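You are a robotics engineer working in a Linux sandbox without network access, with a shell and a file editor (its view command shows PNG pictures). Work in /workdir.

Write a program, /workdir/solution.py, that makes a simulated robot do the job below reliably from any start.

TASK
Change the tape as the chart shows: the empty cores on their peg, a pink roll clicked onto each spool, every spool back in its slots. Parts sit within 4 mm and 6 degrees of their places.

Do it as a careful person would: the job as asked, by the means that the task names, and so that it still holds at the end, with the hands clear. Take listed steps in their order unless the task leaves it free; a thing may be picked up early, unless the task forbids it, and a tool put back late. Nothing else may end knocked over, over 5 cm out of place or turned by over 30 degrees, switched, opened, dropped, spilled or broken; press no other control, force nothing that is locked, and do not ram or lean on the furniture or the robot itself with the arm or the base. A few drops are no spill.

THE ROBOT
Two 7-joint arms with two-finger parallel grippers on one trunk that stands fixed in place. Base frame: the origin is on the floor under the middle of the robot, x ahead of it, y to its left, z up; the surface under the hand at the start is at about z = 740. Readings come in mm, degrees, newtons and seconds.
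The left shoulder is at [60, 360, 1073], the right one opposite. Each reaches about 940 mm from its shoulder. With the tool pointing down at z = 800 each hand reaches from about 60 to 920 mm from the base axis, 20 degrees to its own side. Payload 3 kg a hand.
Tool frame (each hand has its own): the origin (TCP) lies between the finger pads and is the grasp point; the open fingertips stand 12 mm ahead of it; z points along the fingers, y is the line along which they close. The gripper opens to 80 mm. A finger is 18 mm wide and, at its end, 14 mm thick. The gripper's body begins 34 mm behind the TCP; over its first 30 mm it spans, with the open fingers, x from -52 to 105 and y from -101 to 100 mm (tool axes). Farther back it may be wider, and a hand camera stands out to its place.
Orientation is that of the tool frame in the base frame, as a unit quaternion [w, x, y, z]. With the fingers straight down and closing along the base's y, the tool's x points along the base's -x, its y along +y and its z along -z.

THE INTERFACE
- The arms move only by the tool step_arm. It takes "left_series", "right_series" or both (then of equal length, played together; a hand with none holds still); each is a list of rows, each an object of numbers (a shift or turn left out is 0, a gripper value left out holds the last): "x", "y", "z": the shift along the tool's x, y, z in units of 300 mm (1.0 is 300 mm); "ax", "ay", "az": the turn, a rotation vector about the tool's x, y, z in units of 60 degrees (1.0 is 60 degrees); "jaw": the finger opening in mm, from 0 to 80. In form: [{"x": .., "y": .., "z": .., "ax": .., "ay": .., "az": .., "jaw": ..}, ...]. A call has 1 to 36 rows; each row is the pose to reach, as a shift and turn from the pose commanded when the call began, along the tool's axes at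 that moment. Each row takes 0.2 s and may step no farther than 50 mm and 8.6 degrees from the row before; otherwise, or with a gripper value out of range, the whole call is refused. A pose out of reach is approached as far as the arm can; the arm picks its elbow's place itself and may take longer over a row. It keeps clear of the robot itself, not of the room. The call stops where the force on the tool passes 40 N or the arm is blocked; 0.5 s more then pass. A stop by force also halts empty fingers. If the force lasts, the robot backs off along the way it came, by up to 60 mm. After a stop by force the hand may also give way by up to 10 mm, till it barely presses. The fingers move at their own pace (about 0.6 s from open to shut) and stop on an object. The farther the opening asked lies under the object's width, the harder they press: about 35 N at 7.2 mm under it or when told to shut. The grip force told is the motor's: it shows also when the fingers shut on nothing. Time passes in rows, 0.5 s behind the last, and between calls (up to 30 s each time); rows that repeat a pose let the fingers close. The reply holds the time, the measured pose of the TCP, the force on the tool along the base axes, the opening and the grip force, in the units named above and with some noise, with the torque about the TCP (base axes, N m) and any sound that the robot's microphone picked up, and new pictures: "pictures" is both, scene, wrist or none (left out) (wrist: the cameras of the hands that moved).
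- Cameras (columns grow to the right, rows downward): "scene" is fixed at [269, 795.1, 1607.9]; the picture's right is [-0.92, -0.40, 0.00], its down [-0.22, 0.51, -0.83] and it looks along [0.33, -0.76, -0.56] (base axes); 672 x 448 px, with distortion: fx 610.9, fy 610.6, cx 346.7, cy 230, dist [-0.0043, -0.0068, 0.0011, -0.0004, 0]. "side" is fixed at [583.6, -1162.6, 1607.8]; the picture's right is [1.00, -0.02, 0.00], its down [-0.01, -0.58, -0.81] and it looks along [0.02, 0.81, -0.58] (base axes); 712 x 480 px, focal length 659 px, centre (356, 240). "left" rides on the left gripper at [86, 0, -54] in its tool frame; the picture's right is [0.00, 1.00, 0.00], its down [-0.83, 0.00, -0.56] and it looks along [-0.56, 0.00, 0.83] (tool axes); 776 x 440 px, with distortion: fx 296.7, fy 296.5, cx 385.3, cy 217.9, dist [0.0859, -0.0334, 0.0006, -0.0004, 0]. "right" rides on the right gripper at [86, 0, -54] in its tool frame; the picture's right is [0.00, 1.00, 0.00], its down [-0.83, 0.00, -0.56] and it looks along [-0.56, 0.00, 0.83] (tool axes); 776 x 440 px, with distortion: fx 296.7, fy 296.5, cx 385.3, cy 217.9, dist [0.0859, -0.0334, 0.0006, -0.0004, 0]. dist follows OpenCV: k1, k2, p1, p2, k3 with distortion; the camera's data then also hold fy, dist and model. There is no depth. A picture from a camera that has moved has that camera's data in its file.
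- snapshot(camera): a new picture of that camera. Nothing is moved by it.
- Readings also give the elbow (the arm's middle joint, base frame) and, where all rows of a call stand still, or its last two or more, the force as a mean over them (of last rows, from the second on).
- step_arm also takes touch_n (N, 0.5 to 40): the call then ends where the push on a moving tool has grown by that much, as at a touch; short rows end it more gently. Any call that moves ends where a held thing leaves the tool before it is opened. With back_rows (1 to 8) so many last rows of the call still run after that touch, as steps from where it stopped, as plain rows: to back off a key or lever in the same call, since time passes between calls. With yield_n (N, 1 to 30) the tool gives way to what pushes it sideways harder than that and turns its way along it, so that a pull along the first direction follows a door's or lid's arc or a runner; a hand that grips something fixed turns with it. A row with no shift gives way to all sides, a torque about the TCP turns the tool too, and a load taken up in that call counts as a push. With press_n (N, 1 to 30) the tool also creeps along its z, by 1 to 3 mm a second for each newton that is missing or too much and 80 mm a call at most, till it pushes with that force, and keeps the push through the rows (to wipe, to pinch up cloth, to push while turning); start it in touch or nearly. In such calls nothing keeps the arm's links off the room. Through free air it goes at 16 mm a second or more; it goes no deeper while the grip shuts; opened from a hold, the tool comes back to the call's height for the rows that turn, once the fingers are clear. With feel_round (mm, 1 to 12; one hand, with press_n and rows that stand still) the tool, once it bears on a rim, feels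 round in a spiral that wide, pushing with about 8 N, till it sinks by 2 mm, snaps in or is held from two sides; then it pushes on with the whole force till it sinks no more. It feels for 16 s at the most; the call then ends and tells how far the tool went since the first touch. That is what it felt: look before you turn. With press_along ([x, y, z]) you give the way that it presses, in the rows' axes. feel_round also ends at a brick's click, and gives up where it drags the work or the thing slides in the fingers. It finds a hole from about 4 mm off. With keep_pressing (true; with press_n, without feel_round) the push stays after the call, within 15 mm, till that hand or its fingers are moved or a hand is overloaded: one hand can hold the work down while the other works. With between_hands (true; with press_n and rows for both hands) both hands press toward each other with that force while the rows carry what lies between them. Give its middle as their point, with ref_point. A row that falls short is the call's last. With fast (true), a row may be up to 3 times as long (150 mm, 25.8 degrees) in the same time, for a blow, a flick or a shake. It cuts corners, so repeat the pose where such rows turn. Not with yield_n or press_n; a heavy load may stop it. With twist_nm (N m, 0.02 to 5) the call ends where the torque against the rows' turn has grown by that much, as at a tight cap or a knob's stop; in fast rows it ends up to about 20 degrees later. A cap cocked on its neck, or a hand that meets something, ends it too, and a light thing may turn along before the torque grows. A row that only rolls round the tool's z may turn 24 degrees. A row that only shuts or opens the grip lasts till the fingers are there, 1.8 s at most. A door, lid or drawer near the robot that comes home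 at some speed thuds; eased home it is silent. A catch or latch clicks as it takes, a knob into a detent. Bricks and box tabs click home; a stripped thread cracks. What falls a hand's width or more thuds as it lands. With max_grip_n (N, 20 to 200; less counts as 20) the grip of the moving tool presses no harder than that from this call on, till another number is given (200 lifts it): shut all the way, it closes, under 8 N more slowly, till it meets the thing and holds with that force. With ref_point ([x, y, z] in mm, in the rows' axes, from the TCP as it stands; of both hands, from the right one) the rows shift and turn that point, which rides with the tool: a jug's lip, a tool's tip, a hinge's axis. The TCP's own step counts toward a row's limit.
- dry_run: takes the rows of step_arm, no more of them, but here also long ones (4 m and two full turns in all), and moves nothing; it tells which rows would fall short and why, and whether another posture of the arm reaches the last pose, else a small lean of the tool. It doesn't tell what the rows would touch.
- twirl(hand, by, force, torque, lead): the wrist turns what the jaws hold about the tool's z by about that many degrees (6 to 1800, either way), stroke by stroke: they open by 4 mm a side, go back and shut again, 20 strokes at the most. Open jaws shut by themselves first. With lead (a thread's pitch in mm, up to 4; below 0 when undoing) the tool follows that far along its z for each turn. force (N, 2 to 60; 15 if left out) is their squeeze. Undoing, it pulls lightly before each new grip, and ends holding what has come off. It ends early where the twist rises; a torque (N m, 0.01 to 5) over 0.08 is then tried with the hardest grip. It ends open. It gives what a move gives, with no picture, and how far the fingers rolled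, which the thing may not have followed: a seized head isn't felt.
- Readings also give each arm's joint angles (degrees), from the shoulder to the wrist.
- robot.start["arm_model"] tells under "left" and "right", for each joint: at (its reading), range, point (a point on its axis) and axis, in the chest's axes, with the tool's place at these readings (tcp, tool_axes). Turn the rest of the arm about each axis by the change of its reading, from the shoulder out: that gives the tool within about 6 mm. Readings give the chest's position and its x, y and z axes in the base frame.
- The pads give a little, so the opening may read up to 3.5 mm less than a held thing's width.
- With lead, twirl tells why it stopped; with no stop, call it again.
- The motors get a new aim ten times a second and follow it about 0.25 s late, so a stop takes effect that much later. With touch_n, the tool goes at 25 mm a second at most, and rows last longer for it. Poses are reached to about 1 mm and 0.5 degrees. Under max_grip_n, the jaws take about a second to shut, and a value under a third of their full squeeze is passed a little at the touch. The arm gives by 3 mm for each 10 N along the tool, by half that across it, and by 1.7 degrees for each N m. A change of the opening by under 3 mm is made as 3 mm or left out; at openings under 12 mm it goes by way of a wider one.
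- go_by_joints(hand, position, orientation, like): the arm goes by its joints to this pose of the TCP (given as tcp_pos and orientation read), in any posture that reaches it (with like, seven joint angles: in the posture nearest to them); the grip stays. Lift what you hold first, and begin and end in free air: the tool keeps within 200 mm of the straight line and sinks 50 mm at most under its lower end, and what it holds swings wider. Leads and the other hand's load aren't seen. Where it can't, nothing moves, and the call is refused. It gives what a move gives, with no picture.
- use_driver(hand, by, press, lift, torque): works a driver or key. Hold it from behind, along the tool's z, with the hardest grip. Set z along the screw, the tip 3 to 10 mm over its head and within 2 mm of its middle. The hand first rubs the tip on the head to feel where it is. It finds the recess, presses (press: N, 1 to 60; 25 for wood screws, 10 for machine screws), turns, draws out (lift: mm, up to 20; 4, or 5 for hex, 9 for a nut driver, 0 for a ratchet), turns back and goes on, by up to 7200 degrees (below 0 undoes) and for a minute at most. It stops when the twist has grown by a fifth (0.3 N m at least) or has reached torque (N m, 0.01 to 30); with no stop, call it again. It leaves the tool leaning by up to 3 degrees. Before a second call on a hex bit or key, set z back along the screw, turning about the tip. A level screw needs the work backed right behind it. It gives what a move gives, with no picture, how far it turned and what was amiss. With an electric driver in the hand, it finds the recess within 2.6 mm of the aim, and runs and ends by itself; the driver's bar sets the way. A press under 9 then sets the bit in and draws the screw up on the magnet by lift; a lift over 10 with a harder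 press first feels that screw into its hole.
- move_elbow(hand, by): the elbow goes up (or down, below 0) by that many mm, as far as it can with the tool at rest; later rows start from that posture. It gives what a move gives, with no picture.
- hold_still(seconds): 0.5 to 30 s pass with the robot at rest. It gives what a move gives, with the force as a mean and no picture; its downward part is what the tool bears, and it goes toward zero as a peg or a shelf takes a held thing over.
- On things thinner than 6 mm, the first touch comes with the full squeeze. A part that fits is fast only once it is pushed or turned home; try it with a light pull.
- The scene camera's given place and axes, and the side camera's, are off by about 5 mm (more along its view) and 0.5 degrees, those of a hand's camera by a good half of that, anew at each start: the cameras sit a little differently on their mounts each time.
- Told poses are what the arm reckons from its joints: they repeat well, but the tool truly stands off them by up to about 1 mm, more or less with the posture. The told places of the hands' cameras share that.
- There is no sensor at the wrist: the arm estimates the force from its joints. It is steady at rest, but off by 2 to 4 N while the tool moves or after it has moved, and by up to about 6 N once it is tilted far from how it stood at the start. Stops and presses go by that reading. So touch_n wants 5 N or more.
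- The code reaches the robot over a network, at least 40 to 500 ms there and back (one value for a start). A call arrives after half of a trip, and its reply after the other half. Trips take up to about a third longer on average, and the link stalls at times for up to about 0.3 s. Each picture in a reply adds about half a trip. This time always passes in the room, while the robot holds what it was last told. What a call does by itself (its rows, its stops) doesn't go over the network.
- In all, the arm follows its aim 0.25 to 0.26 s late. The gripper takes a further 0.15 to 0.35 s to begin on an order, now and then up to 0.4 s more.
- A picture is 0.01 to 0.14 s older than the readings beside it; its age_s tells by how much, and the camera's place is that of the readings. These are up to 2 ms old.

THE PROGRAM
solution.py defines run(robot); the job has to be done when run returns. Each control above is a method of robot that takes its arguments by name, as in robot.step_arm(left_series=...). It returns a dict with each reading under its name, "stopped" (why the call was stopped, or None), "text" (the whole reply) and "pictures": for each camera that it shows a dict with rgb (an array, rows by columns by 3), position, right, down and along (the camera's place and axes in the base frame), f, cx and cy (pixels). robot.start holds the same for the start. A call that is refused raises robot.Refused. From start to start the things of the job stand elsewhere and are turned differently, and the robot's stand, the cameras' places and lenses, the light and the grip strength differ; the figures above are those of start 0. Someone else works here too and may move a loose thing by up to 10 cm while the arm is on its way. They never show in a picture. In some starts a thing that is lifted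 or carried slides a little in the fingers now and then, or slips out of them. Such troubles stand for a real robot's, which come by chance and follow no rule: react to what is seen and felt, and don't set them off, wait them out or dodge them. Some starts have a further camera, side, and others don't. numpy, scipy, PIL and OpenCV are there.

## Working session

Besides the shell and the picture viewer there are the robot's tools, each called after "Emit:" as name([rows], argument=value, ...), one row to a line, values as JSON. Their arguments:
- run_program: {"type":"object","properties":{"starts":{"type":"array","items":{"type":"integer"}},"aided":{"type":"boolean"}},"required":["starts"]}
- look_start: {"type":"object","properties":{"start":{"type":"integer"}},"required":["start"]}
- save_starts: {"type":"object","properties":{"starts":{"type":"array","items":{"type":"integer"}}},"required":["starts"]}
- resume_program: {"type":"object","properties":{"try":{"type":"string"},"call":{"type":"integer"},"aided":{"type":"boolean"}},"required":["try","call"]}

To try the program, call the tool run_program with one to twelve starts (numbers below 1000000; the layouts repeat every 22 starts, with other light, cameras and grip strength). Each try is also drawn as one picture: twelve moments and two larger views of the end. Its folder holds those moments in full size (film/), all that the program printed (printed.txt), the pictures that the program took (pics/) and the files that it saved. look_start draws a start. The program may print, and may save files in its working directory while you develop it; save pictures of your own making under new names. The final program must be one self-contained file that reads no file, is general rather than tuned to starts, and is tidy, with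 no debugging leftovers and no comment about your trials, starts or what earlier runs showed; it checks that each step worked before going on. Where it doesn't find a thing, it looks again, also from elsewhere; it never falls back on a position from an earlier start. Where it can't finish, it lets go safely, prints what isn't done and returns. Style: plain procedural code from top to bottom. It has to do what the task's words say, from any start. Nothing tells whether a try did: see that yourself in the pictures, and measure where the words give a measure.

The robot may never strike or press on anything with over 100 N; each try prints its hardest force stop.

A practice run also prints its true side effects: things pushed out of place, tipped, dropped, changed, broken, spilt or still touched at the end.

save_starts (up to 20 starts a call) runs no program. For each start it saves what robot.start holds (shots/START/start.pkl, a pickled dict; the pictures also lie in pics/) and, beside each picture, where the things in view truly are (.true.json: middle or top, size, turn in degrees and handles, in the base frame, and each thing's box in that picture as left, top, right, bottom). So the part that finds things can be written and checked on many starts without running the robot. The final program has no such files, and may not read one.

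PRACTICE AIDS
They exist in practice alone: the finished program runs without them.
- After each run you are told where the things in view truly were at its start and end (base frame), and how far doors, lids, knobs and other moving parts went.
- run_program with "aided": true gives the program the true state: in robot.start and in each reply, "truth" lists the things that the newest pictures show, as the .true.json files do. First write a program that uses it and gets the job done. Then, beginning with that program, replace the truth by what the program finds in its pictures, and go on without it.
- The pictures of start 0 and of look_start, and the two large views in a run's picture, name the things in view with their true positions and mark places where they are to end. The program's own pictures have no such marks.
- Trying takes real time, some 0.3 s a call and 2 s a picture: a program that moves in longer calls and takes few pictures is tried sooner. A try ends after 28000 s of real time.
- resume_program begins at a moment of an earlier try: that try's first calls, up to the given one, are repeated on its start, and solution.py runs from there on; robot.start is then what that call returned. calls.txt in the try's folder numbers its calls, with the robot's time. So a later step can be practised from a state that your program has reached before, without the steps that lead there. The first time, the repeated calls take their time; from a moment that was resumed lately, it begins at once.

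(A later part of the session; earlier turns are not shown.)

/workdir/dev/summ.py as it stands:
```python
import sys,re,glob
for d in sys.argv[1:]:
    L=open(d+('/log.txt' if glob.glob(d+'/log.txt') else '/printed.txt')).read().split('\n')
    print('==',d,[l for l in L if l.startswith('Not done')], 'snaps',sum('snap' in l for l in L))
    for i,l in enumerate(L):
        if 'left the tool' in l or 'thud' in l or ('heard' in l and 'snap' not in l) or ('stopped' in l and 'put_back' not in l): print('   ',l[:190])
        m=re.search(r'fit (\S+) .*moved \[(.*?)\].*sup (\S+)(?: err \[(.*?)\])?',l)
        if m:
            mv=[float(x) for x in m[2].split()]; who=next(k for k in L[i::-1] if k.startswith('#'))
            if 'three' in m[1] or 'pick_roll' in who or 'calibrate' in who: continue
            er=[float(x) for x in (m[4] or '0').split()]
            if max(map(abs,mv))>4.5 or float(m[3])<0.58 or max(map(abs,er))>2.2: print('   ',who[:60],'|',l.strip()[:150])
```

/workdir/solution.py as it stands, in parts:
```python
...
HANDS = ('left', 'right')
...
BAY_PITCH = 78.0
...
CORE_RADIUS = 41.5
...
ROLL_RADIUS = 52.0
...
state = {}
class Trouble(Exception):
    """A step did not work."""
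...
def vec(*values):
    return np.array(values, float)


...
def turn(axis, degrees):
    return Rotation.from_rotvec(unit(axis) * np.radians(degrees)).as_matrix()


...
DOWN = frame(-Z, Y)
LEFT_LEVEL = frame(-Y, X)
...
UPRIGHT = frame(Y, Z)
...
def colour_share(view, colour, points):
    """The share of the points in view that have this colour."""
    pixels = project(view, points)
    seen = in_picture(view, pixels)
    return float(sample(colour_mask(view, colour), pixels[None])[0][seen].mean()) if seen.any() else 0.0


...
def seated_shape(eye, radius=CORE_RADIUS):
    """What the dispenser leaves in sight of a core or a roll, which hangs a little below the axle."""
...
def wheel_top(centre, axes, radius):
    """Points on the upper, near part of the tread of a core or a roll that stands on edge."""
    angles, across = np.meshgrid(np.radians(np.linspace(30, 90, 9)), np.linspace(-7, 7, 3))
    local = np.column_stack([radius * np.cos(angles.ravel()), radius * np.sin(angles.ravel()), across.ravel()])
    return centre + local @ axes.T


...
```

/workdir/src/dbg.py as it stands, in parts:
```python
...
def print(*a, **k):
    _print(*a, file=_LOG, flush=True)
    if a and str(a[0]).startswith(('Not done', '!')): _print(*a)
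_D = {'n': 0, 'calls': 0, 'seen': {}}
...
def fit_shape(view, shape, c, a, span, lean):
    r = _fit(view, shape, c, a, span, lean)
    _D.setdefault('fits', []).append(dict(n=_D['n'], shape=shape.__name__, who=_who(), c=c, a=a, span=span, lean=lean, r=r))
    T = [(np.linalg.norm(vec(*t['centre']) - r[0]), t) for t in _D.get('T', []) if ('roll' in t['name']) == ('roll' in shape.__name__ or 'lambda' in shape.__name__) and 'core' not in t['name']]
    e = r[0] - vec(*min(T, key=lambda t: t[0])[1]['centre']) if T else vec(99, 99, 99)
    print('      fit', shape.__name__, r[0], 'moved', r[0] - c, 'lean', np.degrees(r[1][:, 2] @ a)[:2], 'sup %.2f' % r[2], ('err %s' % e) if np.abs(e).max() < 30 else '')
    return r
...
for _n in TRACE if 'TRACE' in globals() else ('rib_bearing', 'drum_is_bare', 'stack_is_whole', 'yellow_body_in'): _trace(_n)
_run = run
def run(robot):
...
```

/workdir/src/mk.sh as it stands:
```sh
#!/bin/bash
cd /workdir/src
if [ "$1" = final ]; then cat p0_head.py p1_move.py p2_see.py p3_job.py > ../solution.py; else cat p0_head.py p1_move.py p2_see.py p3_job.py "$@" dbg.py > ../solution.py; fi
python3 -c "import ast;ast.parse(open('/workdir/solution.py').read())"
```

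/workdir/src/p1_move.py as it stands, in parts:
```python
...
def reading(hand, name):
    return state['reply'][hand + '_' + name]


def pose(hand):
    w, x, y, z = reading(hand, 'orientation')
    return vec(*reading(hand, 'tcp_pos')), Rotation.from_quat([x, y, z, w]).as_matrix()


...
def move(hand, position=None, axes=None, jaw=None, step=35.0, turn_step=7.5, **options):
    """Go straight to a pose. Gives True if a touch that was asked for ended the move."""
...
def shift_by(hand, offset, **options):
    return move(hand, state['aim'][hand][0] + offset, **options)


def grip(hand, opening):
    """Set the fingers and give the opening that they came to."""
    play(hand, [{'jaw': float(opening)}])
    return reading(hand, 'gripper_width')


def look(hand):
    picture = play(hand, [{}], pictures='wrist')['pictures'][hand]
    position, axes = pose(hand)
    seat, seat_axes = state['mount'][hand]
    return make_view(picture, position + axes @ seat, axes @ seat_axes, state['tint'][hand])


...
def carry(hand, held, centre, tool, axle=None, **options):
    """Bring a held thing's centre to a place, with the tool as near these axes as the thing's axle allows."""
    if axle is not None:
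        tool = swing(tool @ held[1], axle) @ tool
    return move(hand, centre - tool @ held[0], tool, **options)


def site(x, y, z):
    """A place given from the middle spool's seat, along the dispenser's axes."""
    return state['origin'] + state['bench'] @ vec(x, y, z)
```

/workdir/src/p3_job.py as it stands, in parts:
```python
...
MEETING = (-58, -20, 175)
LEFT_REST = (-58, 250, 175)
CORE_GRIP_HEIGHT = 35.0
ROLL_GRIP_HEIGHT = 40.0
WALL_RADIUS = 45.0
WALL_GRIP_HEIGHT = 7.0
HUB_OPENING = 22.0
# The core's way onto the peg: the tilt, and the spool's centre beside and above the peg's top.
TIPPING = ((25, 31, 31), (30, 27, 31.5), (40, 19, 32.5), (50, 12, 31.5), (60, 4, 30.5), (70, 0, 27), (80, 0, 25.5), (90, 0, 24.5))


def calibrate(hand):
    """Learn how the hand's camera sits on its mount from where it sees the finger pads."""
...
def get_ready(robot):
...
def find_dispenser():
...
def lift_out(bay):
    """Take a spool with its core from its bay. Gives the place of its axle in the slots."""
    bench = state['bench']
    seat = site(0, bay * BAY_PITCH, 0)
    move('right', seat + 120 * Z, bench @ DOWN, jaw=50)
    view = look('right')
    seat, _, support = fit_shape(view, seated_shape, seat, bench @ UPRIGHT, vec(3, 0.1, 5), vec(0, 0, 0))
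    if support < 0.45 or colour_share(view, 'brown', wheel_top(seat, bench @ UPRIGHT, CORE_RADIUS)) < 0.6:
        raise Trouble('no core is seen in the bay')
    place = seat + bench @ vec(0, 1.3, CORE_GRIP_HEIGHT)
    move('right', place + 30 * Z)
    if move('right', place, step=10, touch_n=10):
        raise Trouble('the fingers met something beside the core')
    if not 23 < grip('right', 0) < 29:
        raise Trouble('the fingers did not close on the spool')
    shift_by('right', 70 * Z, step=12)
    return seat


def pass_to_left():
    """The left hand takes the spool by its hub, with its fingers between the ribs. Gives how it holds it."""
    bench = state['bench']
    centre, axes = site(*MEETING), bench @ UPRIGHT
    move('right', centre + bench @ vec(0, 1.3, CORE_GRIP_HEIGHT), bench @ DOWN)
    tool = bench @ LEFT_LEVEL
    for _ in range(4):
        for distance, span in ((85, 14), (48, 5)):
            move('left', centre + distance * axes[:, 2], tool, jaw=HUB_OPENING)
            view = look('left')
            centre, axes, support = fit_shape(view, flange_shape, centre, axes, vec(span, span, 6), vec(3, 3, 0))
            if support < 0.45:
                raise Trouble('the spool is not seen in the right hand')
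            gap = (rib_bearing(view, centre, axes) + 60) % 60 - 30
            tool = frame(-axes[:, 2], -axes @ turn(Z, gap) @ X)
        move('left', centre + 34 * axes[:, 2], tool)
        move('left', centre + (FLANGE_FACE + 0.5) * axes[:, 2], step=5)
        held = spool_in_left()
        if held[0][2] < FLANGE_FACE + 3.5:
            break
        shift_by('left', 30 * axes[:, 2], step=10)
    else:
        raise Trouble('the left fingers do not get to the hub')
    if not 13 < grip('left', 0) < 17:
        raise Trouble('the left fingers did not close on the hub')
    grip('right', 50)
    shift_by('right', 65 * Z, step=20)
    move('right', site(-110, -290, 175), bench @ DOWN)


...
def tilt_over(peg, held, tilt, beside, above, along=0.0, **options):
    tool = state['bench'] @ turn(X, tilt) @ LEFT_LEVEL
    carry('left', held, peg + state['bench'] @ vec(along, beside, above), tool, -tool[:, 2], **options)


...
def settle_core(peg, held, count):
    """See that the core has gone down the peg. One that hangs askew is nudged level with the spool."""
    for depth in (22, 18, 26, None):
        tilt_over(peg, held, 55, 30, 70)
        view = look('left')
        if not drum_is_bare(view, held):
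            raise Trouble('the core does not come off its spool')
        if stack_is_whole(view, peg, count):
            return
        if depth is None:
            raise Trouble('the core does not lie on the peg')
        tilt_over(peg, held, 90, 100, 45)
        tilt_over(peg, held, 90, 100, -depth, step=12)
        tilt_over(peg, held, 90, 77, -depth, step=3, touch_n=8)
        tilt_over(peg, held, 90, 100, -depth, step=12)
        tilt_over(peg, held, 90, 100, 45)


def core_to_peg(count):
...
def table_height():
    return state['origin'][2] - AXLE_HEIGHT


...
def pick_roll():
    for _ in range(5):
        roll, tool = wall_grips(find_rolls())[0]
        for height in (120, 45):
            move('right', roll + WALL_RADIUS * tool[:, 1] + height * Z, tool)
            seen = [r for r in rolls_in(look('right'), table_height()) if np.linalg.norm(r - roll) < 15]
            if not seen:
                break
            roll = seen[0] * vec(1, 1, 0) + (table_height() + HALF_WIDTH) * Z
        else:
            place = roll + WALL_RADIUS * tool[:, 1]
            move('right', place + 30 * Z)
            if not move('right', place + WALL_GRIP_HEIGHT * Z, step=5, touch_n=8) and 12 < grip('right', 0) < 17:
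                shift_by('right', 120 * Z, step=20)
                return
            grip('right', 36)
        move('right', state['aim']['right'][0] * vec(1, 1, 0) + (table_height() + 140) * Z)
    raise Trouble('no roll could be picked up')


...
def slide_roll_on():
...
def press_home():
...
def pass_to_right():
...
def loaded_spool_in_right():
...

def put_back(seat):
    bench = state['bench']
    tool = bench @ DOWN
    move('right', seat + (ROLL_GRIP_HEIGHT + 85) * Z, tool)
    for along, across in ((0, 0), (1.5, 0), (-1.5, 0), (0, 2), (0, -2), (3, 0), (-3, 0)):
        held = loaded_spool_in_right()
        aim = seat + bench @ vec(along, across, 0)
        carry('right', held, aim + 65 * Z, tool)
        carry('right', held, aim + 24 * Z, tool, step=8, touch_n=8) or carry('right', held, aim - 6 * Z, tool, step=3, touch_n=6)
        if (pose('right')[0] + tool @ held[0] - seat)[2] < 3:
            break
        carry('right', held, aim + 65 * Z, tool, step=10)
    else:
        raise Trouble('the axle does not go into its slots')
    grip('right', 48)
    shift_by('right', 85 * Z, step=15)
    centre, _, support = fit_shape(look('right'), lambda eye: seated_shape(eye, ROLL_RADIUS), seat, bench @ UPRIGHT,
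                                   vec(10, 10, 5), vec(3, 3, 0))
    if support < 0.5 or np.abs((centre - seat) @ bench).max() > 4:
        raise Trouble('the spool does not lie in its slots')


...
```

View /workdir/start0/pics/000_scene.png

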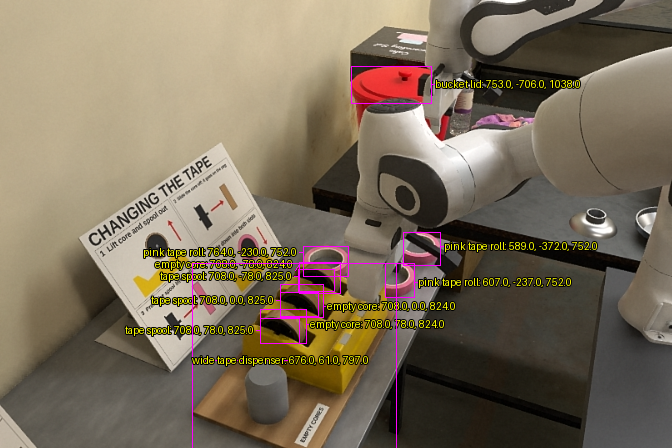

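```bash
cd /workdir/src; cp -r /workdir/src /workdir/src_bak017; python3 - <<'E'
import re
s=open('p3_job.py').read()
def rep(a,b,n=1):
    global s
    assert s.count(a)>=1,a
    assert n==0 or s.count(a)==n,(a,s.count(a))
    s=s.replace(a,b)
rep('''    """Take a spool with its core from its bay. Gives the place of its axle in the slots."""
    bench = state['bench']
    seat = site(0, bay * BAY_PITCH, 0)
    move('right', seat + 120 * Z, bench @ DOWN, jaw=50)
    view = look('right')
    seat, _, support = fit_shape(view, seated_shape, seat, bench @ UPRIGHT, vec(3, 0.1, 5), vec(0, 0, 0))
    if support < 0.45 or colour_share(view, 'brown', wheel_top(seat, bench @ UPRIGHT, CORE_RADIUS)) < 0.6:
        raise Trouble('no core is seen in the bay')
    place = seat + bench @ vec(0, 1.3, CORE_GRIP_HEIGHT)
    move('right', place + 30 * Z)
    if move('right', place, step=10, touch_n=10):
        raise Trouble('the fingers met something beside the core')
    if not 23 < grip('right', 0) < 29:
        raise Trouble('the fingers did not close on the spool')
    shift_by('right', 70 * Z, step=12)
    return seat
''','''    """Take a spool with its core from its bay, by their two faces."""
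    bench = state['bench']
    seat = site(0, bay * BAY_PITCH, 0)
    for height in (120, 105, 135):
        move('right', seat + height * Z, bench @ DOWN, jaw=50)
        view = look('right')
        centre, _, support = fit_shape(view, seated_shape, seat, bench @ UPRIGHT, vec(1, 0.1, 5), vec(0, 0, 0))
        if support < 0.45 or colour_share(view, 'brown', wheel_top(centre, bench @ UPRIGHT, CORE_RADIUS)) < 0.6:
            continue
        place = centre + bench @ vec(0, 1.3, CORE_GRIP_HEIGHT)
        move('right', place + 30 * Z)
        if not move('right', place, step=10, touch_n=TOUCH) and take('right', 23, 29, 50):
            shift_by('right', 70 * Z, step=12)
            return
    raise Trouble('no core could be taken from the bay')
''')
rep('''    if not 13 < grip('left', 0) < 17:
''','''    if not take('left', 13, 17, HUB_OPENING):
''')
rep("tilt_over(peg, held, 90, 77, -depth, step=3, touch_n=8)","tilt_over(peg, held, 90, 77, -depth, step=3, touch_n=TOUCH)")
rep('''            if not move('right', place + WALL_GRIP_HEIGHT * Z, step=5, touch_n=8) and 12 < grip('right', 0) < 17:
                shift_by('right', 120 * Z, step=20)
                return
            grip('right', 36)
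''','''            if not move('right', place + WALL_GRIP_HEIGHT * Z, step=5, touch_n=TOUCH) and take('right', 12, 17, 36):
                shift_by('right', 120 * Z, step=20)
                return
''')
rep('''    if not 23 < grip('right', 0) < 29:
        raise Trouble('the right fingers did not close on the roll')''','''    if not take('right', 23, 29, 50):
        raise Trouble('the right fingers did not close on the roll')''')
i=s.index('def put_back(seat):')
s=s[:i]+'''def put_back(bay):
    bench = state['bench']
    seat, tool = site(0, bay * BAY_PITCH, 0), bench @ DOWN
    for along, across in SLOT_SEARCH:
        move('right', seat + (ROLL_GRIP_HEIGHT + 85) * Z, tool)
        held = loaded_spool_in_right()
        aim = seat + bench @ vec(along, across, 0)
        carry('right', held, aim + 65 * Z, tool)
        if not carry('right', held, aim + 24 * Z, tool, step=8, touch_n=TOUCH):
            carry('right', held, aim - 8 * Z, tool, step=3, touch_n=TOUCH)
        if (pose('right')[0] + tool @ held[0] - seat)[2] < 3:
            break
        shift_by('right', 40 * Z, step=8)
    else:
        raise Trouble('the axle does not go into its slots')
    grip('right', 48)
    for height in (85, 15, 15):
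        shift_by('right', height * Z, step=15)
        centre, _, support = fit_shape(look('right'), lambda eye: seated_shape(eye, ROLL_RADIUS), seat, bench @ UPRIGHT,
                                       vec(10, 10, 5), vec(3, 3, 0))
        if support > 0.5 and np.abs((centre - seat) @ bench).max() < 5:
            return
    raise Trouble('the spool does not lie in its slots')


# ---------------------------------------------------------------- the whole job

def fetch_spool(bay):
    lift_out(bay)
    pass_to_left()


def fetch_roll():
    pick_roll()
    slide_roll_on()


def again(step, *arguments):
    """Do a step, and begin it anew whenever the part slips out of the fingers."""
    for _ in range(8):
        try:
            return step(*arguments)
        except Slip:
            shift_by('right', 30 * Z)
    raise Trouble('a part keeps slipping out of the fingers')


def let_go(hand, place, tool):
    """Draw a hand back to a place and set down there what it still holds."""
    try:
        shift_by(hand, -70 * pose(hand)[1][:, 2], step=10, touch_n=2 * TOUCH)
        move(hand, place, tool)
        if 5 < reading(hand, 'gripper_width') < 30 and reading(hand, 'gripper_force') > 5:
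            move(hand, place * vec(1, 1, 0) + (table_height() + 80) * Z)
            shift_by(hand, -65 * Z, step=4, touch_n=TOUCH)
            grip(hand, 50)
            move(hand, place)
    except Trouble as trouble:
        print('While letting go:', trouble)


def run(robot):
    done = 0
    try:
        get_ready(robot)
        find_dispenser()
        for bay in (-1, 0, 1):
            again(fetch_spool, bay)
            core_to_peg(done + 1)
            again(fetch_roll)
            press_home()
            pass_to_right()
            put_back(bay)
            done += 1
        move('right', site(*RIGHT_REST))
    except (Trouble, robot.Refused) as trouble:
        print('Not done: the tape of %d of the 3 spools is not changed, as %s.' % (3 - done, trouble))
        let_go('right', site(*RIGHT_REST), state['bench'] @ DOWN)
        let_go('left', site(-170, 290, 205), state['bench'] @ turn(X, 90) @ LEFT_LEVEL)
'''
rep('''LEFT_REST = (-58, 250, 175)
''','''LEFT_REST = (-58, 250, 175)
RIGHT_REST = (-110, -290, 175)
TOUCH = 12.0
''')
rep('''(90, 0, 24.5))
''','''(90, 0, 24.5))
# Offsets, along the dispenser and across it, at which the axle is tried on its slots.
SLOT_SEARCH = ((0, 0), (0, 0), (0, 2), (0, -2), (2, 0), (-2, 0), (2, 2), (-2, -2), (2, -2), (-2, 2), (0, 4), (0, -4), (4, 0), (-4, 0))
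''')
rep("move('right', site(-110, -290, 175), bench @ DOWN)","move('right', site(*RIGHT_REST), bench @ DOWN)")
open('p3_job.py','w').write(s)
s=open('p1_move.py').read()
rep('''def look(hand):''','''def take(hand, thinnest, thickest, opening):
    """Shut the fingers. Unless they then hold something of the right width, open them again."""
    if thinnest < grip(hand, 0) < thickest:
        return True
    grip(hand, opening)
    return False


def look(hand):''')
open('p1_move.py','w').write(s)
s=open('dbg.py').read()
i=s.index('_run = run')
s=s[:i]+'''_let_go = let_go
def let_go(hand, *a):
    if hand == 'right':
        print(traceback.format_exc())
        for h in HANDS: look(h)
        for c in ('scene', 'side'):
            try:
                r = state['robot'].snapshot(camera=c); print(c, [(t['name'], t['centre'], t['tilt']) for t in r.get('truth', []) if any(k in t['name'] for k in ('spool', 'core', 'roll'))])
            except Exception as e: print(e)
    _let_go(hand, *a)
_run = run
def run(robot):
    _run(robot)
    pickle.dump(_D['fits'], open('fits.pkl', 'wb'))
    print('END')
'''
open('dbg.py','w').write(s)
E
./mk.sh final; python3 -m pyflakes ../solution.py 2>/dev/null; wc -l ../solution.py
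```

```text
901 ../solution.py
```

Emit:
run_program(starts=[100,101,102,103,104,105])

```text
start 100: the program ran to its end; ended at 432 s after 265 calls; force stops 0; side effects: none; picture: runs/018_start100/film.png
truly, at the start (base frame, mm): tape spool middle [708.0, 78.0, 825.0], turned 155.0 degrees; empty core middle [708.0, 78.0, 824.0], turned 108.0 degrees; tape spool middle [708.0, 0.0, 825.0], turned 155.0 degrees; empty core middle [708.0, 0.0, 824.0], turned 108.0 degrees; tape spool middle [708.0, -78.0, 825.0], turned 156.0 degrees; empty core middle [708.0, -78.0, 824.0], turned 108.0 degrees; pink tape roll middle [619.0, -221.0, 752.0], turned -174.0 degrees; pink tape roll middle [757.0, -233.0, 752.0], turned -90.0 degrees; pink tape roll middle [605.0, -365.0, 752.0], turned 30.0 degrees; wide tape dispenser middle [676.0, 61.0, 797.0], turned -90.0 degrees; bucket lid middle [753.0, -706.0, 1038.0], turned 0.0 degrees; coupler ring middle [656.0, 360.0, 748.0], turned -90.0 degrees; gold icing tip middle [756.0, 375.0, 767.0], turned -90.0 degrees; tape chart middle [926.0, -108.0, 873.0], turned -91.0 degrees; coupler ring middle [656.0, 420.0, 748.0], turned -90.0 degrees
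truly, at the end (base frame, mm): tape spool middle [708.0, 78.0, 825.0], turned 0.0 degrees; empty core middle [676.0, 193.0, 814.0], turned 90.0 degrees; tape spool middle [709.0, 0.0, 825.0], turned -180.0 degrees; empty core middle [676.0, 192.0, 790.0], turned 91.0 degrees; tape spool middle [707.0, -78.0, 825.0], turned 0.0 degrees; empty core middle [676.0, 193.0, 766.0], turned 85.0 degrees; pink tape roll middle [709.0, 0.0, 825.0], turned 0.0 degrees; pink tape roll middle [708.0, 78.0, 825.0], turned 180.0 degrees; pink tape roll middle [707.0, -78.0, 825.0], turned 0.0 degrees; coupler ring middle [656.0, 360.0, 748.0], turned -90.0 degrees; gold icing tip middle [756.0, 375.0, 767.0], turned -90.0 degrees; coupler ring middle [656.0, 420.0, 748.0], turned -90.0 degrees; silver icing tip middle [756.0, 425.0, 767.0], turned -90.0 degrees; wide tape dispenser middle [676.0, 62.0, 797.0], turned -90.0 degrees; nozzle stand middle [756.0, 425.0, 751.0], turned -90.0 degrees; black icing tip middle [756.0, 475.0, 767.0], turned -90.0 degrees

start 101: the program ran to its end; ended at 432 s after 268 calls; force stops 0; side effects: td hub0 is still touched; picture: runs/018_start101/film.png
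truly, at the start (base frame, mm): tape spool middle [708.0, 78.0, 825.0], turned 155.0 degrees; empty core middle [708.0, 78.0, 824.0], turned 108.0 degrees; tape spool middle [708.0, 0.0, 825.0], turned 155.0 degrees; empty core middle [708.0, 0.0, 824.0], turned 108.0 degrees; tape spool middle [708.0, -78.0, 825.0], turned 156.0 degrees; empty core middle [708.0, -78.0, 824.0], turned 108.0 degrees; pink tape roll middle [603.0, -211.0, 752.0], turned -83.0 degrees; pink tape roll middle [768.0, -286.0, 752.0], turned 90.0 degrees; pink tape roll middle [619.0, -350.0, 752.0], turned -94.0 degrees; wide tape dispenser middle [676.0, 61.0, 797.0], turned -90.0 degrees; bucket lid middle [753.0, -706.0, 1038.0], turned 0.0 degrees; coupler ring middle [656.0, 360.0, 748.0], turned -90.0 degrees
truly, at the end (base frame, mm): tape spool middle [535.0, 291.0, 1014.0], turned 84.0 degrees; empty core middle [676.0, 192.0, 814.0], turned 90.0 degrees; tape spool middle [707.0, -1.0, 825.0], turned 0.0 degrees; empty core middle [679.0, 196.0, 790.0], turned 89.0 degrees; tape spool middle [707.0, -77.0, 825.0], turned 1.0 degrees; empty core middle [676.0, 197.0, 766.0], turned 93.0 degrees; pink tape roll middle [707.0, -1.0, 825.0], turned 180.0 degrees; pink tape roll middle [656.0, -176.0, 760.0], turned -9.0 degrees; pink tape roll middle [707.0, -77.0, 825.0], turned -179.0 degrees; coupler ring middle [656.0, 360.0, 748.0], turned -90.0 degrees; coupler ring middle [656.0, 420.0, 748.0], turned -90.0 degrees; gold icing tip middle [756.0, 375.0, 767.0], turned -90.0 degrees; coupler ring middle [656.0, 480.0, 748.0], turned -90.0 degrees; silver icing tip middle [756.0, 425.0, 767.0], turned -90.0 degrees; nozzle stand middle [756.0, 425.0, 751.0], turned -90.0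 degrees; wide tape dispenser middle [676.0, 62.0, 797.0], turned -90.0 degrees
Not done: the tape of 1 of the 3 spools is not changed, as no roll could be picked up.

start 102: the program ran to its end; ended at 415 s after 267 calls; force stops 0; side effects: none; picture: runs/018_start102/film.png
truly, at the start (base frame, mm): tape spool middle [708.0, 78.0, 825.0], turned 155.0 degrees; empty core middle [708.0, 78.0, 824.0], turned 108.0 degrees; tape spool middle [708.0, 0.0, 825.0], turned 155.0 degrees; empty core middle [708.0, 0.0, 824.0], turned 108.0 degrees; tape spool middle [708.0, -78.0, 825.0], turned 156.0 degrees; empty core middle [708.0, -78.0, 824.0], turned 108.0 degrees; pink tape roll middle [644.0, -218.0, 752.0], turned -165.0 degrees; pink tape roll middle [837.0, -292.0, 752.0], turned 152.0 degrees; pink tape roll middle [687.0, -381.0, 752.0], turned -7.0 degrees; wide tape dispenser middle [676.0, 61.0, 797.0], turned -90.0 degrees
truly, at the end (base frame, mm): tape spool middle [709.0, 78.0, 825.0], turned 180.0 degrees; empty core middle [674.0, 193.0, 814.0], turned 92.0 degrees; tape spool middle [708.0, 0.0, 825.0], turned 179.0 degrees; empty core middle [676.0, 193.0, 790.0], turned 89.0 degrees; tape spool middle [708.0, -77.0, 825.0], turned 180.0 degrees; empty core middle [674.0, 196.0, 766.0], turned 101.0 degrees; pink tape roll middle [708.0, -77.0, 825.0], turned 180.0 degrees; pink tape roll middle [709.0, 78.0, 825.0], turned 0.0 degrees; pink tape roll middle [708.0, 0.0, 825.0], turned 179.0 degrees; coupler ring middle [656.0, 360.0, 748.0], turned -90.0 degrees; gold icing tip middle [756.0, 375.0, 767.0], turned -90.0 degrees; coupler ring middle [656.0, 420.0, 748.0], turned -90.0 degrees; silver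 icing tip middle [756.0, 425.0, 767.0], turned -90.0 degrees; wide tape dispenser middle [676.0, 62.0, 797.0], turned -90.0 degrees; nozzle stand middle [756.0, 425.0, 751.0], turned -90.0 degrees; coupler ring middle [656.0, 480.0, 748.0], turned -90.0 degrees

start 103: the program ran to its end; ended at 377 s after 261 calls; force stops 0; side effects: none; picture: runs/018_start103/film.png
truly, at the start (base frame, mm): tape spool middle [708.0, 78.0, 825.0], turned 155.0 degrees; empty core middle [708.0, 78.0, 824.0], turned 108.0 degrees; tape spool middle [708.0, 0.0, 825.0], turned 155.0 degrees; empty core middle [708.0, 0.0, 824.0], turned 108.0 degrees; tape spool middle [708.0, -78.0, 825.0], turned 156.0 degrees; empty core middle [708.0, -78.0, 824.0], turned 108.0 degrees; pink tape roll middle [606.0, -216.0, 752.0], turned -90.0 degrees; pink tape roll middle [800.0, -219.0, 752.0], turned -94.0 degrees; pink tape roll middle [780.0, -345.0, 752.0], turned -1.0 degrees; wide tape dispenser middle [676.0, 61.0, 797.0], turned -90.0 degrees; coupler ring middle [656.0, 360.0, 748.0], turned -90.0 degrees; gold icing tip middle [756.0, 375.0, 767.0], turned -90.0 degrees; tape chart middle [966.0, 115.0, 873.0], turned -92.0 degrees; bucket lid middle [753.0, -706.0, 1038.0], turned 0.0 degrees; coupler ring middle [656.0, 420.0, 748.0], turned -90.0 degrees; silver icing tip middle [756.0, 425.0, 767.0], turned -90.0 degrees
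truly, at the end (base frame, mm): tape spool middle [707.0, 77.0, 825.0], turned 0.0 degrees; empty core middle [674.0, 193.0, 814.0], turned 94.0 degrees; tape spool middle [708.0, 2.0, 825.0], turned 180.0 degrees; empty core middle [678.0, 194.0, 790.0], turned 116.0 degrees; tape spool middle [708.0, -79.0, 825.0], turned 0.0 degrees; empty core middle [677.0, 197.0, 766.0], turned 81.0 degrees; pink tape roll middle [708.0, 2.0, 825.0], turned 180.0 degrees; pink tape roll middle [707.0, 77.0, 825.0], turned 180.0 degrees; pink tape roll middle [708.0, -79.0, 825.0], turned 0.0 degrees; coupler ring middle [656.0, 360.0, 748.0], turned -90.0 degrees; gold icing tip middle [756.0, 375.0, 767.0], turned -90.0 degrees; coupler ring middle [656.0, 420.0, 748.0], turned -90.0 degrees; silver icing tip middle [756.0, 425.0, 767.0], turned -90.0 degrees; wide tape dispenser middle [676.0, 62.0, 797.0], turned -90.0 degrees; nozzle stand middle [756.0, 425.0, 751.0], turned -90.0 degrees; coupler ring middle [656.0, 480.0, 748.0], turned -90.0 degrees

start 104: the program ran to its end; ended at 514 s after 273 calls; force stops 0; side effects: none; picture: runs/018_start104/film.png
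truly, at the start (base frame, mm): tape spool middle [708.0, 28.0, 825.0], turned 155.0 degrees; empty core middle [708.0, 28.0, 824.0], turned 108.0 degrees; tape spool middle [708.0, -50.0, 825.0], turned 155.0 degrees; empty core middle [708.0, -50.0, 824.0], turned 108.0 degrees; tape spool middle [708.0, -128.0, 825.0], turned 156.0 degrees; empty core middle [708.0, -128.0, 824.0], turned 108.0 degrees; pink tape roll middle [626.0, -275.0, 752.0], turned -91.0 degrees; pink tape roll middle [769.0, -280.0, 752.0], turned -80.0 degrees; pink tape roll middle [603.0, -414.0, 752.0], turned 154.0 degrees; bucket lid middle [753.0, -756.0, 1038.0], turned 0.0 degrees; coupler ring middle [656.0, 430.0, 748.0], turned -90.0 degrees
truly, at the end (base frame, mm): tape spool middle [708.0, 29.0, 825.0], turned 179.0 degrees; empty core middle [677.0, 147.0, 814.0], turned 96.0 degrees; tape spool middle [708.0, -50.0, 825.0], turned -180.0 degrees; empty core middle [674.0, 147.0, 790.0], turned 85.0 degrees; tape spool middle [707.0, -128.0, 825.0], turned 0.0 degrees; empty core middle [674.0, 147.0, 766.0], turned 92.0 degrees; pink tape roll middle [707.0, -128.0, 825.0], turned 180.0 degrees; pink tape roll middle [708.0, 29.0, 825.0], turned 179.0 degrees; pink tape roll middle [708.0, -50.0, 825.0], turned 0.0 degrees; coupler ring middle [656.0, 310.0, 748.0], turned -90.0 degrees; gold icing tip middle [756.0, 325.0, 767.0], turned -90.0 degrees; coupler ring middle [656.0, 370.0, 748.0], turned -90.0 degrees; silver icing tip middle [756.0, 375.0, 767.0], turned -90.0 degrees; wide tape dispenser middle [676.0, 12.0, 797.0], turned -90.0 degrees; nozzle stand middle [756.0, 375.0, 751.0], turned -90.0 degrees; coupler ring middle [656.0, 430.0, 748.0],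 turned -90.0 degrees

start 105: the program ran to its end; ended at 447 s after 261 calls; force stops 0; side effects: none; picture: runs/018_start105/film.png
truly, at the start (base frame, mm): tape spool middle [708.0, 78.0, 825.0], turned 155.0 degrees; empty core middle [708.0, 78.0, 824.0], turned 108.0 degrees; tape spool middle [708.0, 0.0, 825.0], turned 155.0 degrees; empty core middle [708.0, 0.0, 824.0], turned 108.0 degrees; tape spool middle [708.0, -78.0, 825.0], turned 156.0 degrees; empty core middle [708.0, -78.0, 824.0], turned 108.0 degrees; pink tape roll middle [591.0, -211.0, 752.0], turned -82.0 degrees; pink tape roll middle [733.0, -213.0, 752.0], turned -107.0 degrees; pink tape roll middle [659.0, -363.0, 752.0], turned -95.0 degrees; coupler ring middle [656.0, 360.0, 748.0], turned -90.0 degrees; wide tape dispenser middle [676.0, 61.0, 797.0], turned -90.0 degrees; gold icing tip middle [756.0, 375.0, 767.0], turned -90.0 degrees; coupler ring middle [656.0, 420.0, 748.0], turned -90.0 degrees; silver icing tip middle [756.0, 425.0, 767.0], turned -90.0 degrees; nozzle stand middle [756.0, 425.0, 751.0], turned -90.0 degrees; coupler ring middle [656.0, 480.0, 748.0], turned -90.0 degrees
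truly, at the end (base frame, mm): tape spool middle [708.0, 76.0, 825.0], turned 0.0 degrees; empty core middle [676.0, 193.0, 814.0], turned 96.0 degrees; tape spool middle [707.0, -1.0, 825.0], turned 0.0 degrees; empty core middle [675.0, 195.0, 790.0], turned 84.0 degrees; tape spool middle [708.0, -79.0, 825.0], turned 0.0 degrees; empty core middle [679.0, 196.0, 766.0], turned 87.0 degrees; pink tape roll middle [707.0, -1.0, 825.0], turned 180.0 degrees; pink tape roll middle [708.0, 76.0, 825.0], turned 180.0 degrees; pink tape roll middle [708.0, -79.0, 825.0], turned 180.0 degrees; coupler ring middle [656.0, 360.0, 748.0], turned -90.0 degrees; gold icing tip middle [756.0, 375.0, 767.0], turned -90.0 degrees; coupler ring middle [656.0, 420.0, 748.0], turned -90.0 degrees; silver icing tip middle [756.0, 425.0, 767.0], turned -90.0 degrees; wide tape dispenser middle [676.0, 62.0, 797.0], turned -90.0 degrees; nozzle stand middle [756.0, 425.0, 751.0], turned -90.0 degrees; coupler ring middle [656.0, 480.0, 748.0], turned -90.0 degrees
```

View /workdir/runs/018_start101/film.png

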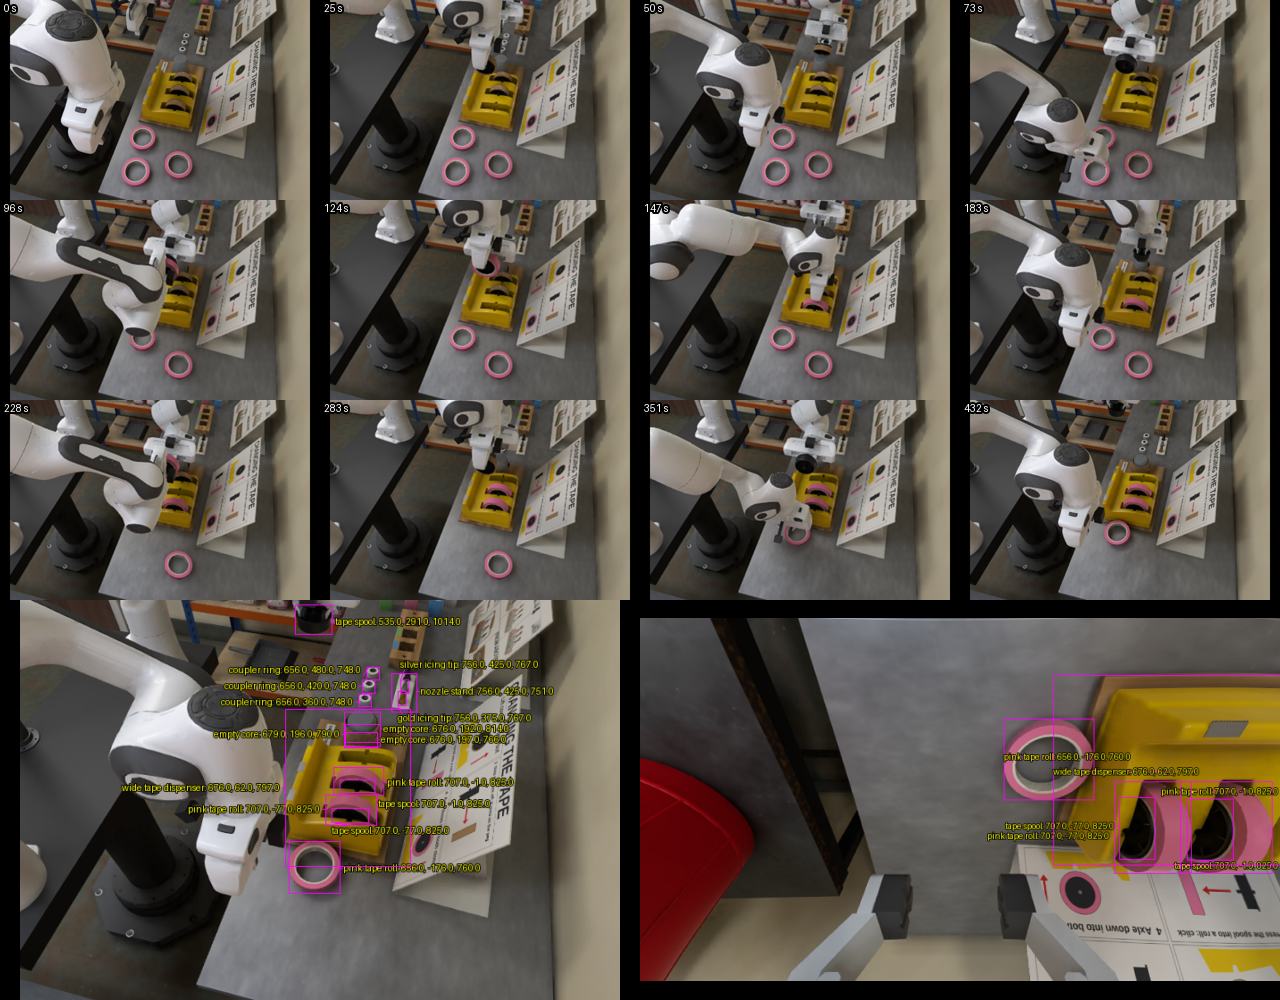

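```bash
cd /workdir/runs/018_start101; ls; ls pics | tail -24 | tr '\n' ' '; cat printed.txt; tail -55 calls.txt | cut -c1-220
```

```text
calls.txt
film
film.png
pics
printed.txt
solution.py
273_right.json 273_right.png 275_right.json 275_right.png 277_right.json 277_right.png 280_right.json 280_right.png 283_right.json 283_right.png 285_right.json 285_right.png 288_right.json 288_right.png 290_right.json 290_right.png 292_right.json 292_right.png 296_right.json 296_right.png 298_right.json 298_right.png 300_right.json 300_right.png Not done: the tape of 1 of the 3 spools is not changed, as no roll could be picked up.
214 323.4 s step_arm
215 327.0 s step_arm
216 327.8 s step_arm
217 329.4 s step_arm
218 330.2 s step_arm
219 331.4 s step_arm
220 333.0 s step_arm
221 334.2 s step_arm
222 336.3 s step_arm
223 338.7 s step_arm
224 340.6 s step_arm
225 341.5 s step_arm
226 344.3 s step_arm
227 345.1 s step_arm
228 348.9 s step_arm
229 349.8 s step_arm
230 351.4 s step_arm
231 352.3 s step_arm
232 353.9 s step_arm
233 357.0 s step_arm
234 357.8 s step_arm
235 361.6 s step_arm
236 362.4 s step_arm
237 364.0 s step_arm
238 364.8 s step_arm
239 366.6 s step_arm
240 369.9 s step_arm
241 370.8 s step_arm
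242 374.8 s step_arm
243 375.7 s step_arm
244 377.3 s step_arm
245 378.1 s step_arm
246 379.8 s step_arm
247 383.0 s step_arm
248 383.8 s step_arm
249 387.8 s step_arm
250 388.6 s step_arm
251 390.2 s step_arm
252 391.1 s step_arm
253 392.8 s step_arm
254 395.9 s step_arm
255 396.8 s step_arm
256 400.5 s step_arm
257 401.3 s step_arm
258 403.0 s step_arm
259 403.8 s step_arm
260 405.9 s step_arm
261 409.3 s step_arm
262 412.4 s step_arm
263 415.8 s step_arm
264 419.0 s step_arm
265 421.1 s step_arm
266 424.3 s step_arm
267 429.9 s step_arm
268 432.1 s step_arm
```

```bash
cd /workdir/src; ./mk.sh
```

```text
(no output)
```

Emit:
run_program(starts=[101], aided=true)

```text
start 101: the program ran to its end; ended at 418 s after 275 calls; force stops 0; side effects: none; picture: runs/019_start101/film.png
truly, at the start (base frame, mm): tape spool middle [708.0, 78.0, 825.0], turned 155.0 degrees; empty core middle [708.0, 78.0, 824.0], turned 108.0 degrees; tape spool middle [708.0, 0.0, 825.0], turned 155.0 degrees; empty core middle [708.0, 0.0, 824.0], turned 108.0 degrees; tape spool middle [708.0, -78.0, 825.0], turned 156.0 degrees; empty core middle [708.0, -78.0, 824.0], turned 108.0 degrees; pink tape roll middle [603.0, -211.0, 752.0], turned -83.0 degrees; pink tape roll middle [768.0, -286.0, 752.0], turned 90.0 degrees; pink tape roll middle [619.0, -350.0, 752.0], turned -94.0 degrees; wide tape dispenser middle [676.0, 61.0, 797.0], turned -90.0 degrees; bucket lid middle [753.0, -706.0, 1038.0], turned 0.0 degrees; coupler ring middle [656.0, 360.0, 748.0], turned -90.0 degrees
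truly, at the end (base frame, mm): tape spool middle [708.0, 76.0, 825.0], turned 0.0 degrees; empty core middle [675.0, 193.0, 814.0], turned 94.0 degrees; tape spool middle [708.0, -1.0, 825.0], turned -180.0 degrees; empty core middle [676.0, 198.0, 790.0], turned 91.0 degrees; tape spool middle [707.0, -78.0, 825.0], turned 0.0 degrees; empty core middle [675.0, 198.0, 766.0], turned 90.0 degrees; pink tape roll middle [708.0, 76.0, 825.0], turned 179.0 degrees; pink tape roll middle [708.0, -1.0, 825.0], turned 0.0 degrees; pink tape roll middle [707.0, -78.0, 825.0], turned 180.0 degrees; coupler ring middle [656.0, 360.0, 748.0], turned -90.0 degrees; gold icing tip middle [756.0, 375.0, 767.0], turned -90.0 degrees; coupler ring middle [656.0, 420.0, 748.0], turned -90.0 degrees; silver icing tip middle [756.0, 425.0, 767.0], turned -90.0 degrees; wide tape dispenser middle [676.0, 61.0, 797.0], turned -90.0 degrees; nozzle stand middle [756.0, 425.0, 751.0], turned -90.0 degrees; coupler ring middle [656.0, 480.0, 748.0], turned -90.0 degrees
```

```bash
cd /workdir; python3 dev/summ.py runs/019_start101; grep -n "left the tool" -B3 -A8 runs/019_start101/log.txt | sed 's/ q \[[^]]*\]//' | cut -c1-230; tail -8 runs/019_start101/log.txt | cut -c1-200; ls runs/018_start101/pics | tail -44 | grep png | tr '\n' ' '; sed -n 200,226p runs/018_start101/calls.txt | tr '\n' ';'
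```

```text
== runs/019_start101 [] snaps 3
    #14 27 r lift_out/shift_by/move [707.2 -76.4 929. ] F [0.2, 1.2, -0.8] w 0.0 q [16, 37, 10, 87, -7, 57, 28] ['stopped in row 6 (right hand): the held thing left the tool; the commanded pose 
    #17 30 look v006_r fetch_spool/lift_out/look core [708, -82, | fit seated_shape [707.6 -81.3 824.8] moved [ 0.  -4.1  0. ] lean [-0.  0.] sup 0.78 err [-0.4 -3.3 -0.2]
    #24 41 look v007_l fetch_spool/pass_to_left/look spool [649, | fit flange_shape [649.6 -18.7 983. ] moved [  0.2   0.7 -16.9] lean [0.5 2.1] sup 0.89 err [ 0.6  1.3 -0. ]
    #45 71 l tilt_over/carry/move [676.7 195.6 882.4] F [-0.8, 0.3, 0.6] w 14.8 q [40, 32, -28, 107, 21, 46, -88] ['heard: thud']
    #84 128 look v025_r press_home/look spool [650, -19, 1000] t | fit roll_shape [651.9 -24.1 996.5] moved [ 2.5  6.3 -3.4] lean [0.4 2. ] sup 0.41 err [ 2.9  7.9 -2.5]
    #168 254 look v045_r press_home/look roll [649, -33, 998] t1 | fit roll_shape [647.9 -34.1 994.1] moved [-1.5 -3.7 -5.7] lean [0.6 1.6] sup 0.30 err [-1.1 -1.1 -3.9]
    #168 254 look v045_r press_home/look roll [649, -33, 998] t1 | fit roll_shape [650.3 -28.1 996.9] moved [ 0.9  2.3 -2.9] lean [0.9 2.6] sup 0.52 err [ 1.3  4.9 -1.1]
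    #252 377 look v065_r press_home/look roll [649, -32, 998] t9 | fit roll_shape [651.7 -23.4 995.7] moved [ 2.3  7.  -4.2] lean [0.8 1.7] sup 0.34 err [ 2.7  8.6 -2.3]
19-#11 22 r fetch_spool/lift_out/move [707.8 -76.1 890.4] F [0.1, 0.8, 0.2] w 49.9 
20-#12 24 r fetch_spool/lift_out/move [707.  -76.  859.2] F [-0.1, 0.5, 0.9] w 49.9 
21-#13 25 r lift_out/take/grip [707.  -76.  859.5] F [-0.1, 0.5, 1.2] w 25.5 
22:#14 27 r lift_out/shift_by/move [707.2 -76.4 929. ] F [0.2, 1.2, -0.8] w 0.0 ['stopped in row 6 (right hand): the held thing left the tool; the commanded pose is now the measured one']
23-#15 28 r again/shift_by/move [707.2 -76.5 958.1] F [-0.2, -0.1, -1.5] w 0.0 
24-#16 29 r fetch_spool/lift_out/move [707.9 -77.  945.2] F [-1.0, 0.9, -0.4] w 49.7 
25-#17 30 look v006_r fetch_spool/lift_out/look core [708, -82, 824] t90 
26-      fit seated_shape [707.6 -81.3 824.8] moved [ 0.  -4.1  0. ] lean [-0.  0.] sup 0.78 err [-0.4 -3.3 -0.2]
27-#18 31 r fetch_spool/lift_out/move [707.4 -80.  889.6] F [-0.1, 0.5, 1.4] w 49.7 
28-#19 33 r fetch_spool/lift_out/move [707.7 -79.3 860.6] F [-0.7, 0.0, 1.1] w 49.7 
29-#20 35 r lift_out/take/grip [707.7 -79.2 861. ] F [-1.2, 2.8, 2.9] w 25.5 
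30-#21 37 r lift_out/shift_by/move [707.5 -80.3 929.3] F [-0.5, -0.4, -0.1] w 24.2 
#270 407 r put_back/carry/move [705.4  79.5 887. ] F [0.5, 0.0, 0.6] w 25.7 q [24, 58, 18, 58, -16, 67, 40] 
#271 410 r put_back/carry/move [706.2  79.8 863.7] F [-1.2, 1.0, 0.7] w 25.7 q [23, 60, 20, 58, -19, 65, 41] ["stopped in row 11 (right hand): the force on the tool changed by as much as was asked; th
#272 412 r put_back/grip [706.4  78.9 863.8] F [-1.2, 0.5, 0.7] w 47.8 q [23, 60, 20, 58, -19, 65, 41] 
#273 414 r put_back/shift_by/move [705.6  79.5 948.7] F [0.0, 0.6, -0.6] w 47.8 q [23, 54, 20, 55, -17, 73, 40] 
#274 414 look v068_r put_back/look spool [708, 76, 825] t90 | roll [708, 76, 825] t90 
      fit <lambda> [707.3  77.1 825.5] moved [ 0.2 -1.7  0.7] lean [-0.7  0.2] sup 0.99 err [-0.7  1.1  0.5]
#275 418 r move [ 596.2 -289.8 1001. ] F [-0.4, 0.5, -0.3] w 47.8 q [-9, 4, 17, 125, -1, 51, 8] 
END
230_left.png 234_left.png 243_left.png 247_left.png 251_right.png 253_right.png 255_right.png 265_right.png 267_right.png 270_right.png 273_right.png 275_right.png 277_right.png 280_right.png 283_right.png 285_right.png 288_right.png 290_right.png 292_right.png 296_right.png 298_right.png 300_right.png 200 304.4 s step_arm;201 305.6 s step_arm;202 306.9 s step_arm;203 308.1 s step_arm;204 309.3 s step_arm;205 310.6 s step_arm;206 311.8 s step_arm;207 312.6 s step_arm;208 314.2 s step_arm;209 315.8 s step_arm;210 316.6 s step_arm;211 318.4 s step_arm;212 320.4 s step_arm;213 322.5 s step_arm;214 323.4 s step_arm;215 327.0 s step_arm;216 327.8 s step_arm;217 329.4 s step_arm;218 330.2 s step_arm;219 331.4 s step_arm;220 333.0 s step_arm;221 334.2 s step_arm;222 336.3 s step_arm;223 338.7 s step_arm;224 340.6 s step_arm;225 341.5 s step_arm;226 344.3 s step_arm;
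```

```bash
cd /workdir; sed -n 28,52p runs/019_start101/log.txt | sed 's/ q \[[^]]*\]//' | cut -c1-200; python3 - <<'E'
import cv2,numpy as np
ims=[cv2.imread(f'/workdir/runs/018_start101/pics/{n}_right.png') for n in (253,255,265,270)]
cv2.imwrite('/tmp/m.png',np.vstack([np.hstack(ims[:2]),np.hstack(ims[2:])]))
E
```

```text
#19 33 r fetch_spool/lift_out/move [707.7 -79.3 860.6] F [-0.7, 0.0, 1.1] w 49.7 
#20 35 r lift_out/take/grip [707.7 -79.2 861. ] F [-1.2, 2.8, 2.9] w 25.5 
#21 37 r lift_out/shift_by/move [707.5 -80.3 929.3] F [-0.5, -0.4, -0.1] w 24.2 
#22 38 r fetch_spool/pass_to_left/move [ 649.4  -18.3 1034.4] F [0.6, -0.2, -1.4] w 24.2 
#23 40 l fetch_spool/pass_to_left/move [649.9  65.7 999.7] F [1.6, 1.9, 0.9] w 21.8 
#24 41 look v007_l fetch_spool/pass_to_left/look spool [649, -20, 983] t92 | core [650, -20, 983] t90 
      fit flange_shape [649.6 -18.7 983. ] moved [  0.2   0.7 -16.9] lean [0.5 2.1] sup 0.89 err [ 0.6  1.3 -0. ]
      rib_bearing -> 33.5
#25 42 l fetch_spool/pass_to_left/move [649.7  29.2 985.1] F [1.4, 0.7, 1.2] w 21.8 
#26 43 look v008_l fetch_spool/pass_to_left/look spool [649, -19, 983] t92 
      fit flange_shape [649.5 -19.  982.8] moved [-0.1 -0.3 -0.1] lean [-0.1  0.2] sup 0.85 err [ 0.5  0.  -0.2]
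      rib_bearing -> 34.0
#27 44 l fetch_spool/pass_to_left/move [649.1  16.1 984.9] F [1.7, 0.5, 1.5] w 21.8 
#28 46 l fetch_spool/pass_to_left/move [649.4  -3.7 983.9] F [1.8, 0.3, 1.3] w 21.8 
#29 47 look v009_l pass_to_left/spool_in_left/look  
      fit flange_shape [649.5 -19.  983.1] moved [-0.1  1.6 -0.2] lean [-0.3  0.1] sup 0.78 err [ 0.5 -0.   0.1]
#30 48 l pass_to_left/take/grip [649.4  -3.6 984. ] F [1.8, 0.1, 1.3] w 14.8 
#31 49 r fetch_spool/pass_to_left/grip [ 649.2  -18.6 1034.5] F [0.1, 0.3, -0.1] w 50.2 
#32 51 r pass_to_left/shift_by/move [ 648.6  -18.8 1099.7] F [-0.2, 0.4, -0.3] w 50.2 
#33 53 r fetch_spool/pass_to_left/move [ 597.8 -289.8  999.2] F [0.4, 0.9, -0.2] w 50.2 
#34 54 look v010_l core_to_peg/spool_in_left/look core [649, -19, 983] t92 
      fit flange_shape [649.5 -19.1 983. ] moved [-0.   1.6 -0.2] lean [-0.4  0.1] sup 0.82 err [ 0.5 -0.1  0. ]
#35 58 l tilt_over/carry/move [674.6 256.  952.8] F [2.6, 1.8, 0.9] w 14.8 
#36 59 l tilt_over/carry/move [674.8 255.9 909.3] F [2.3, 0.4, -0.3] w 14.8 
#37 60 look v011_l core_to_peg/look spool [674, 240, 903] t110 | core [674, 239, 902] t108 
```

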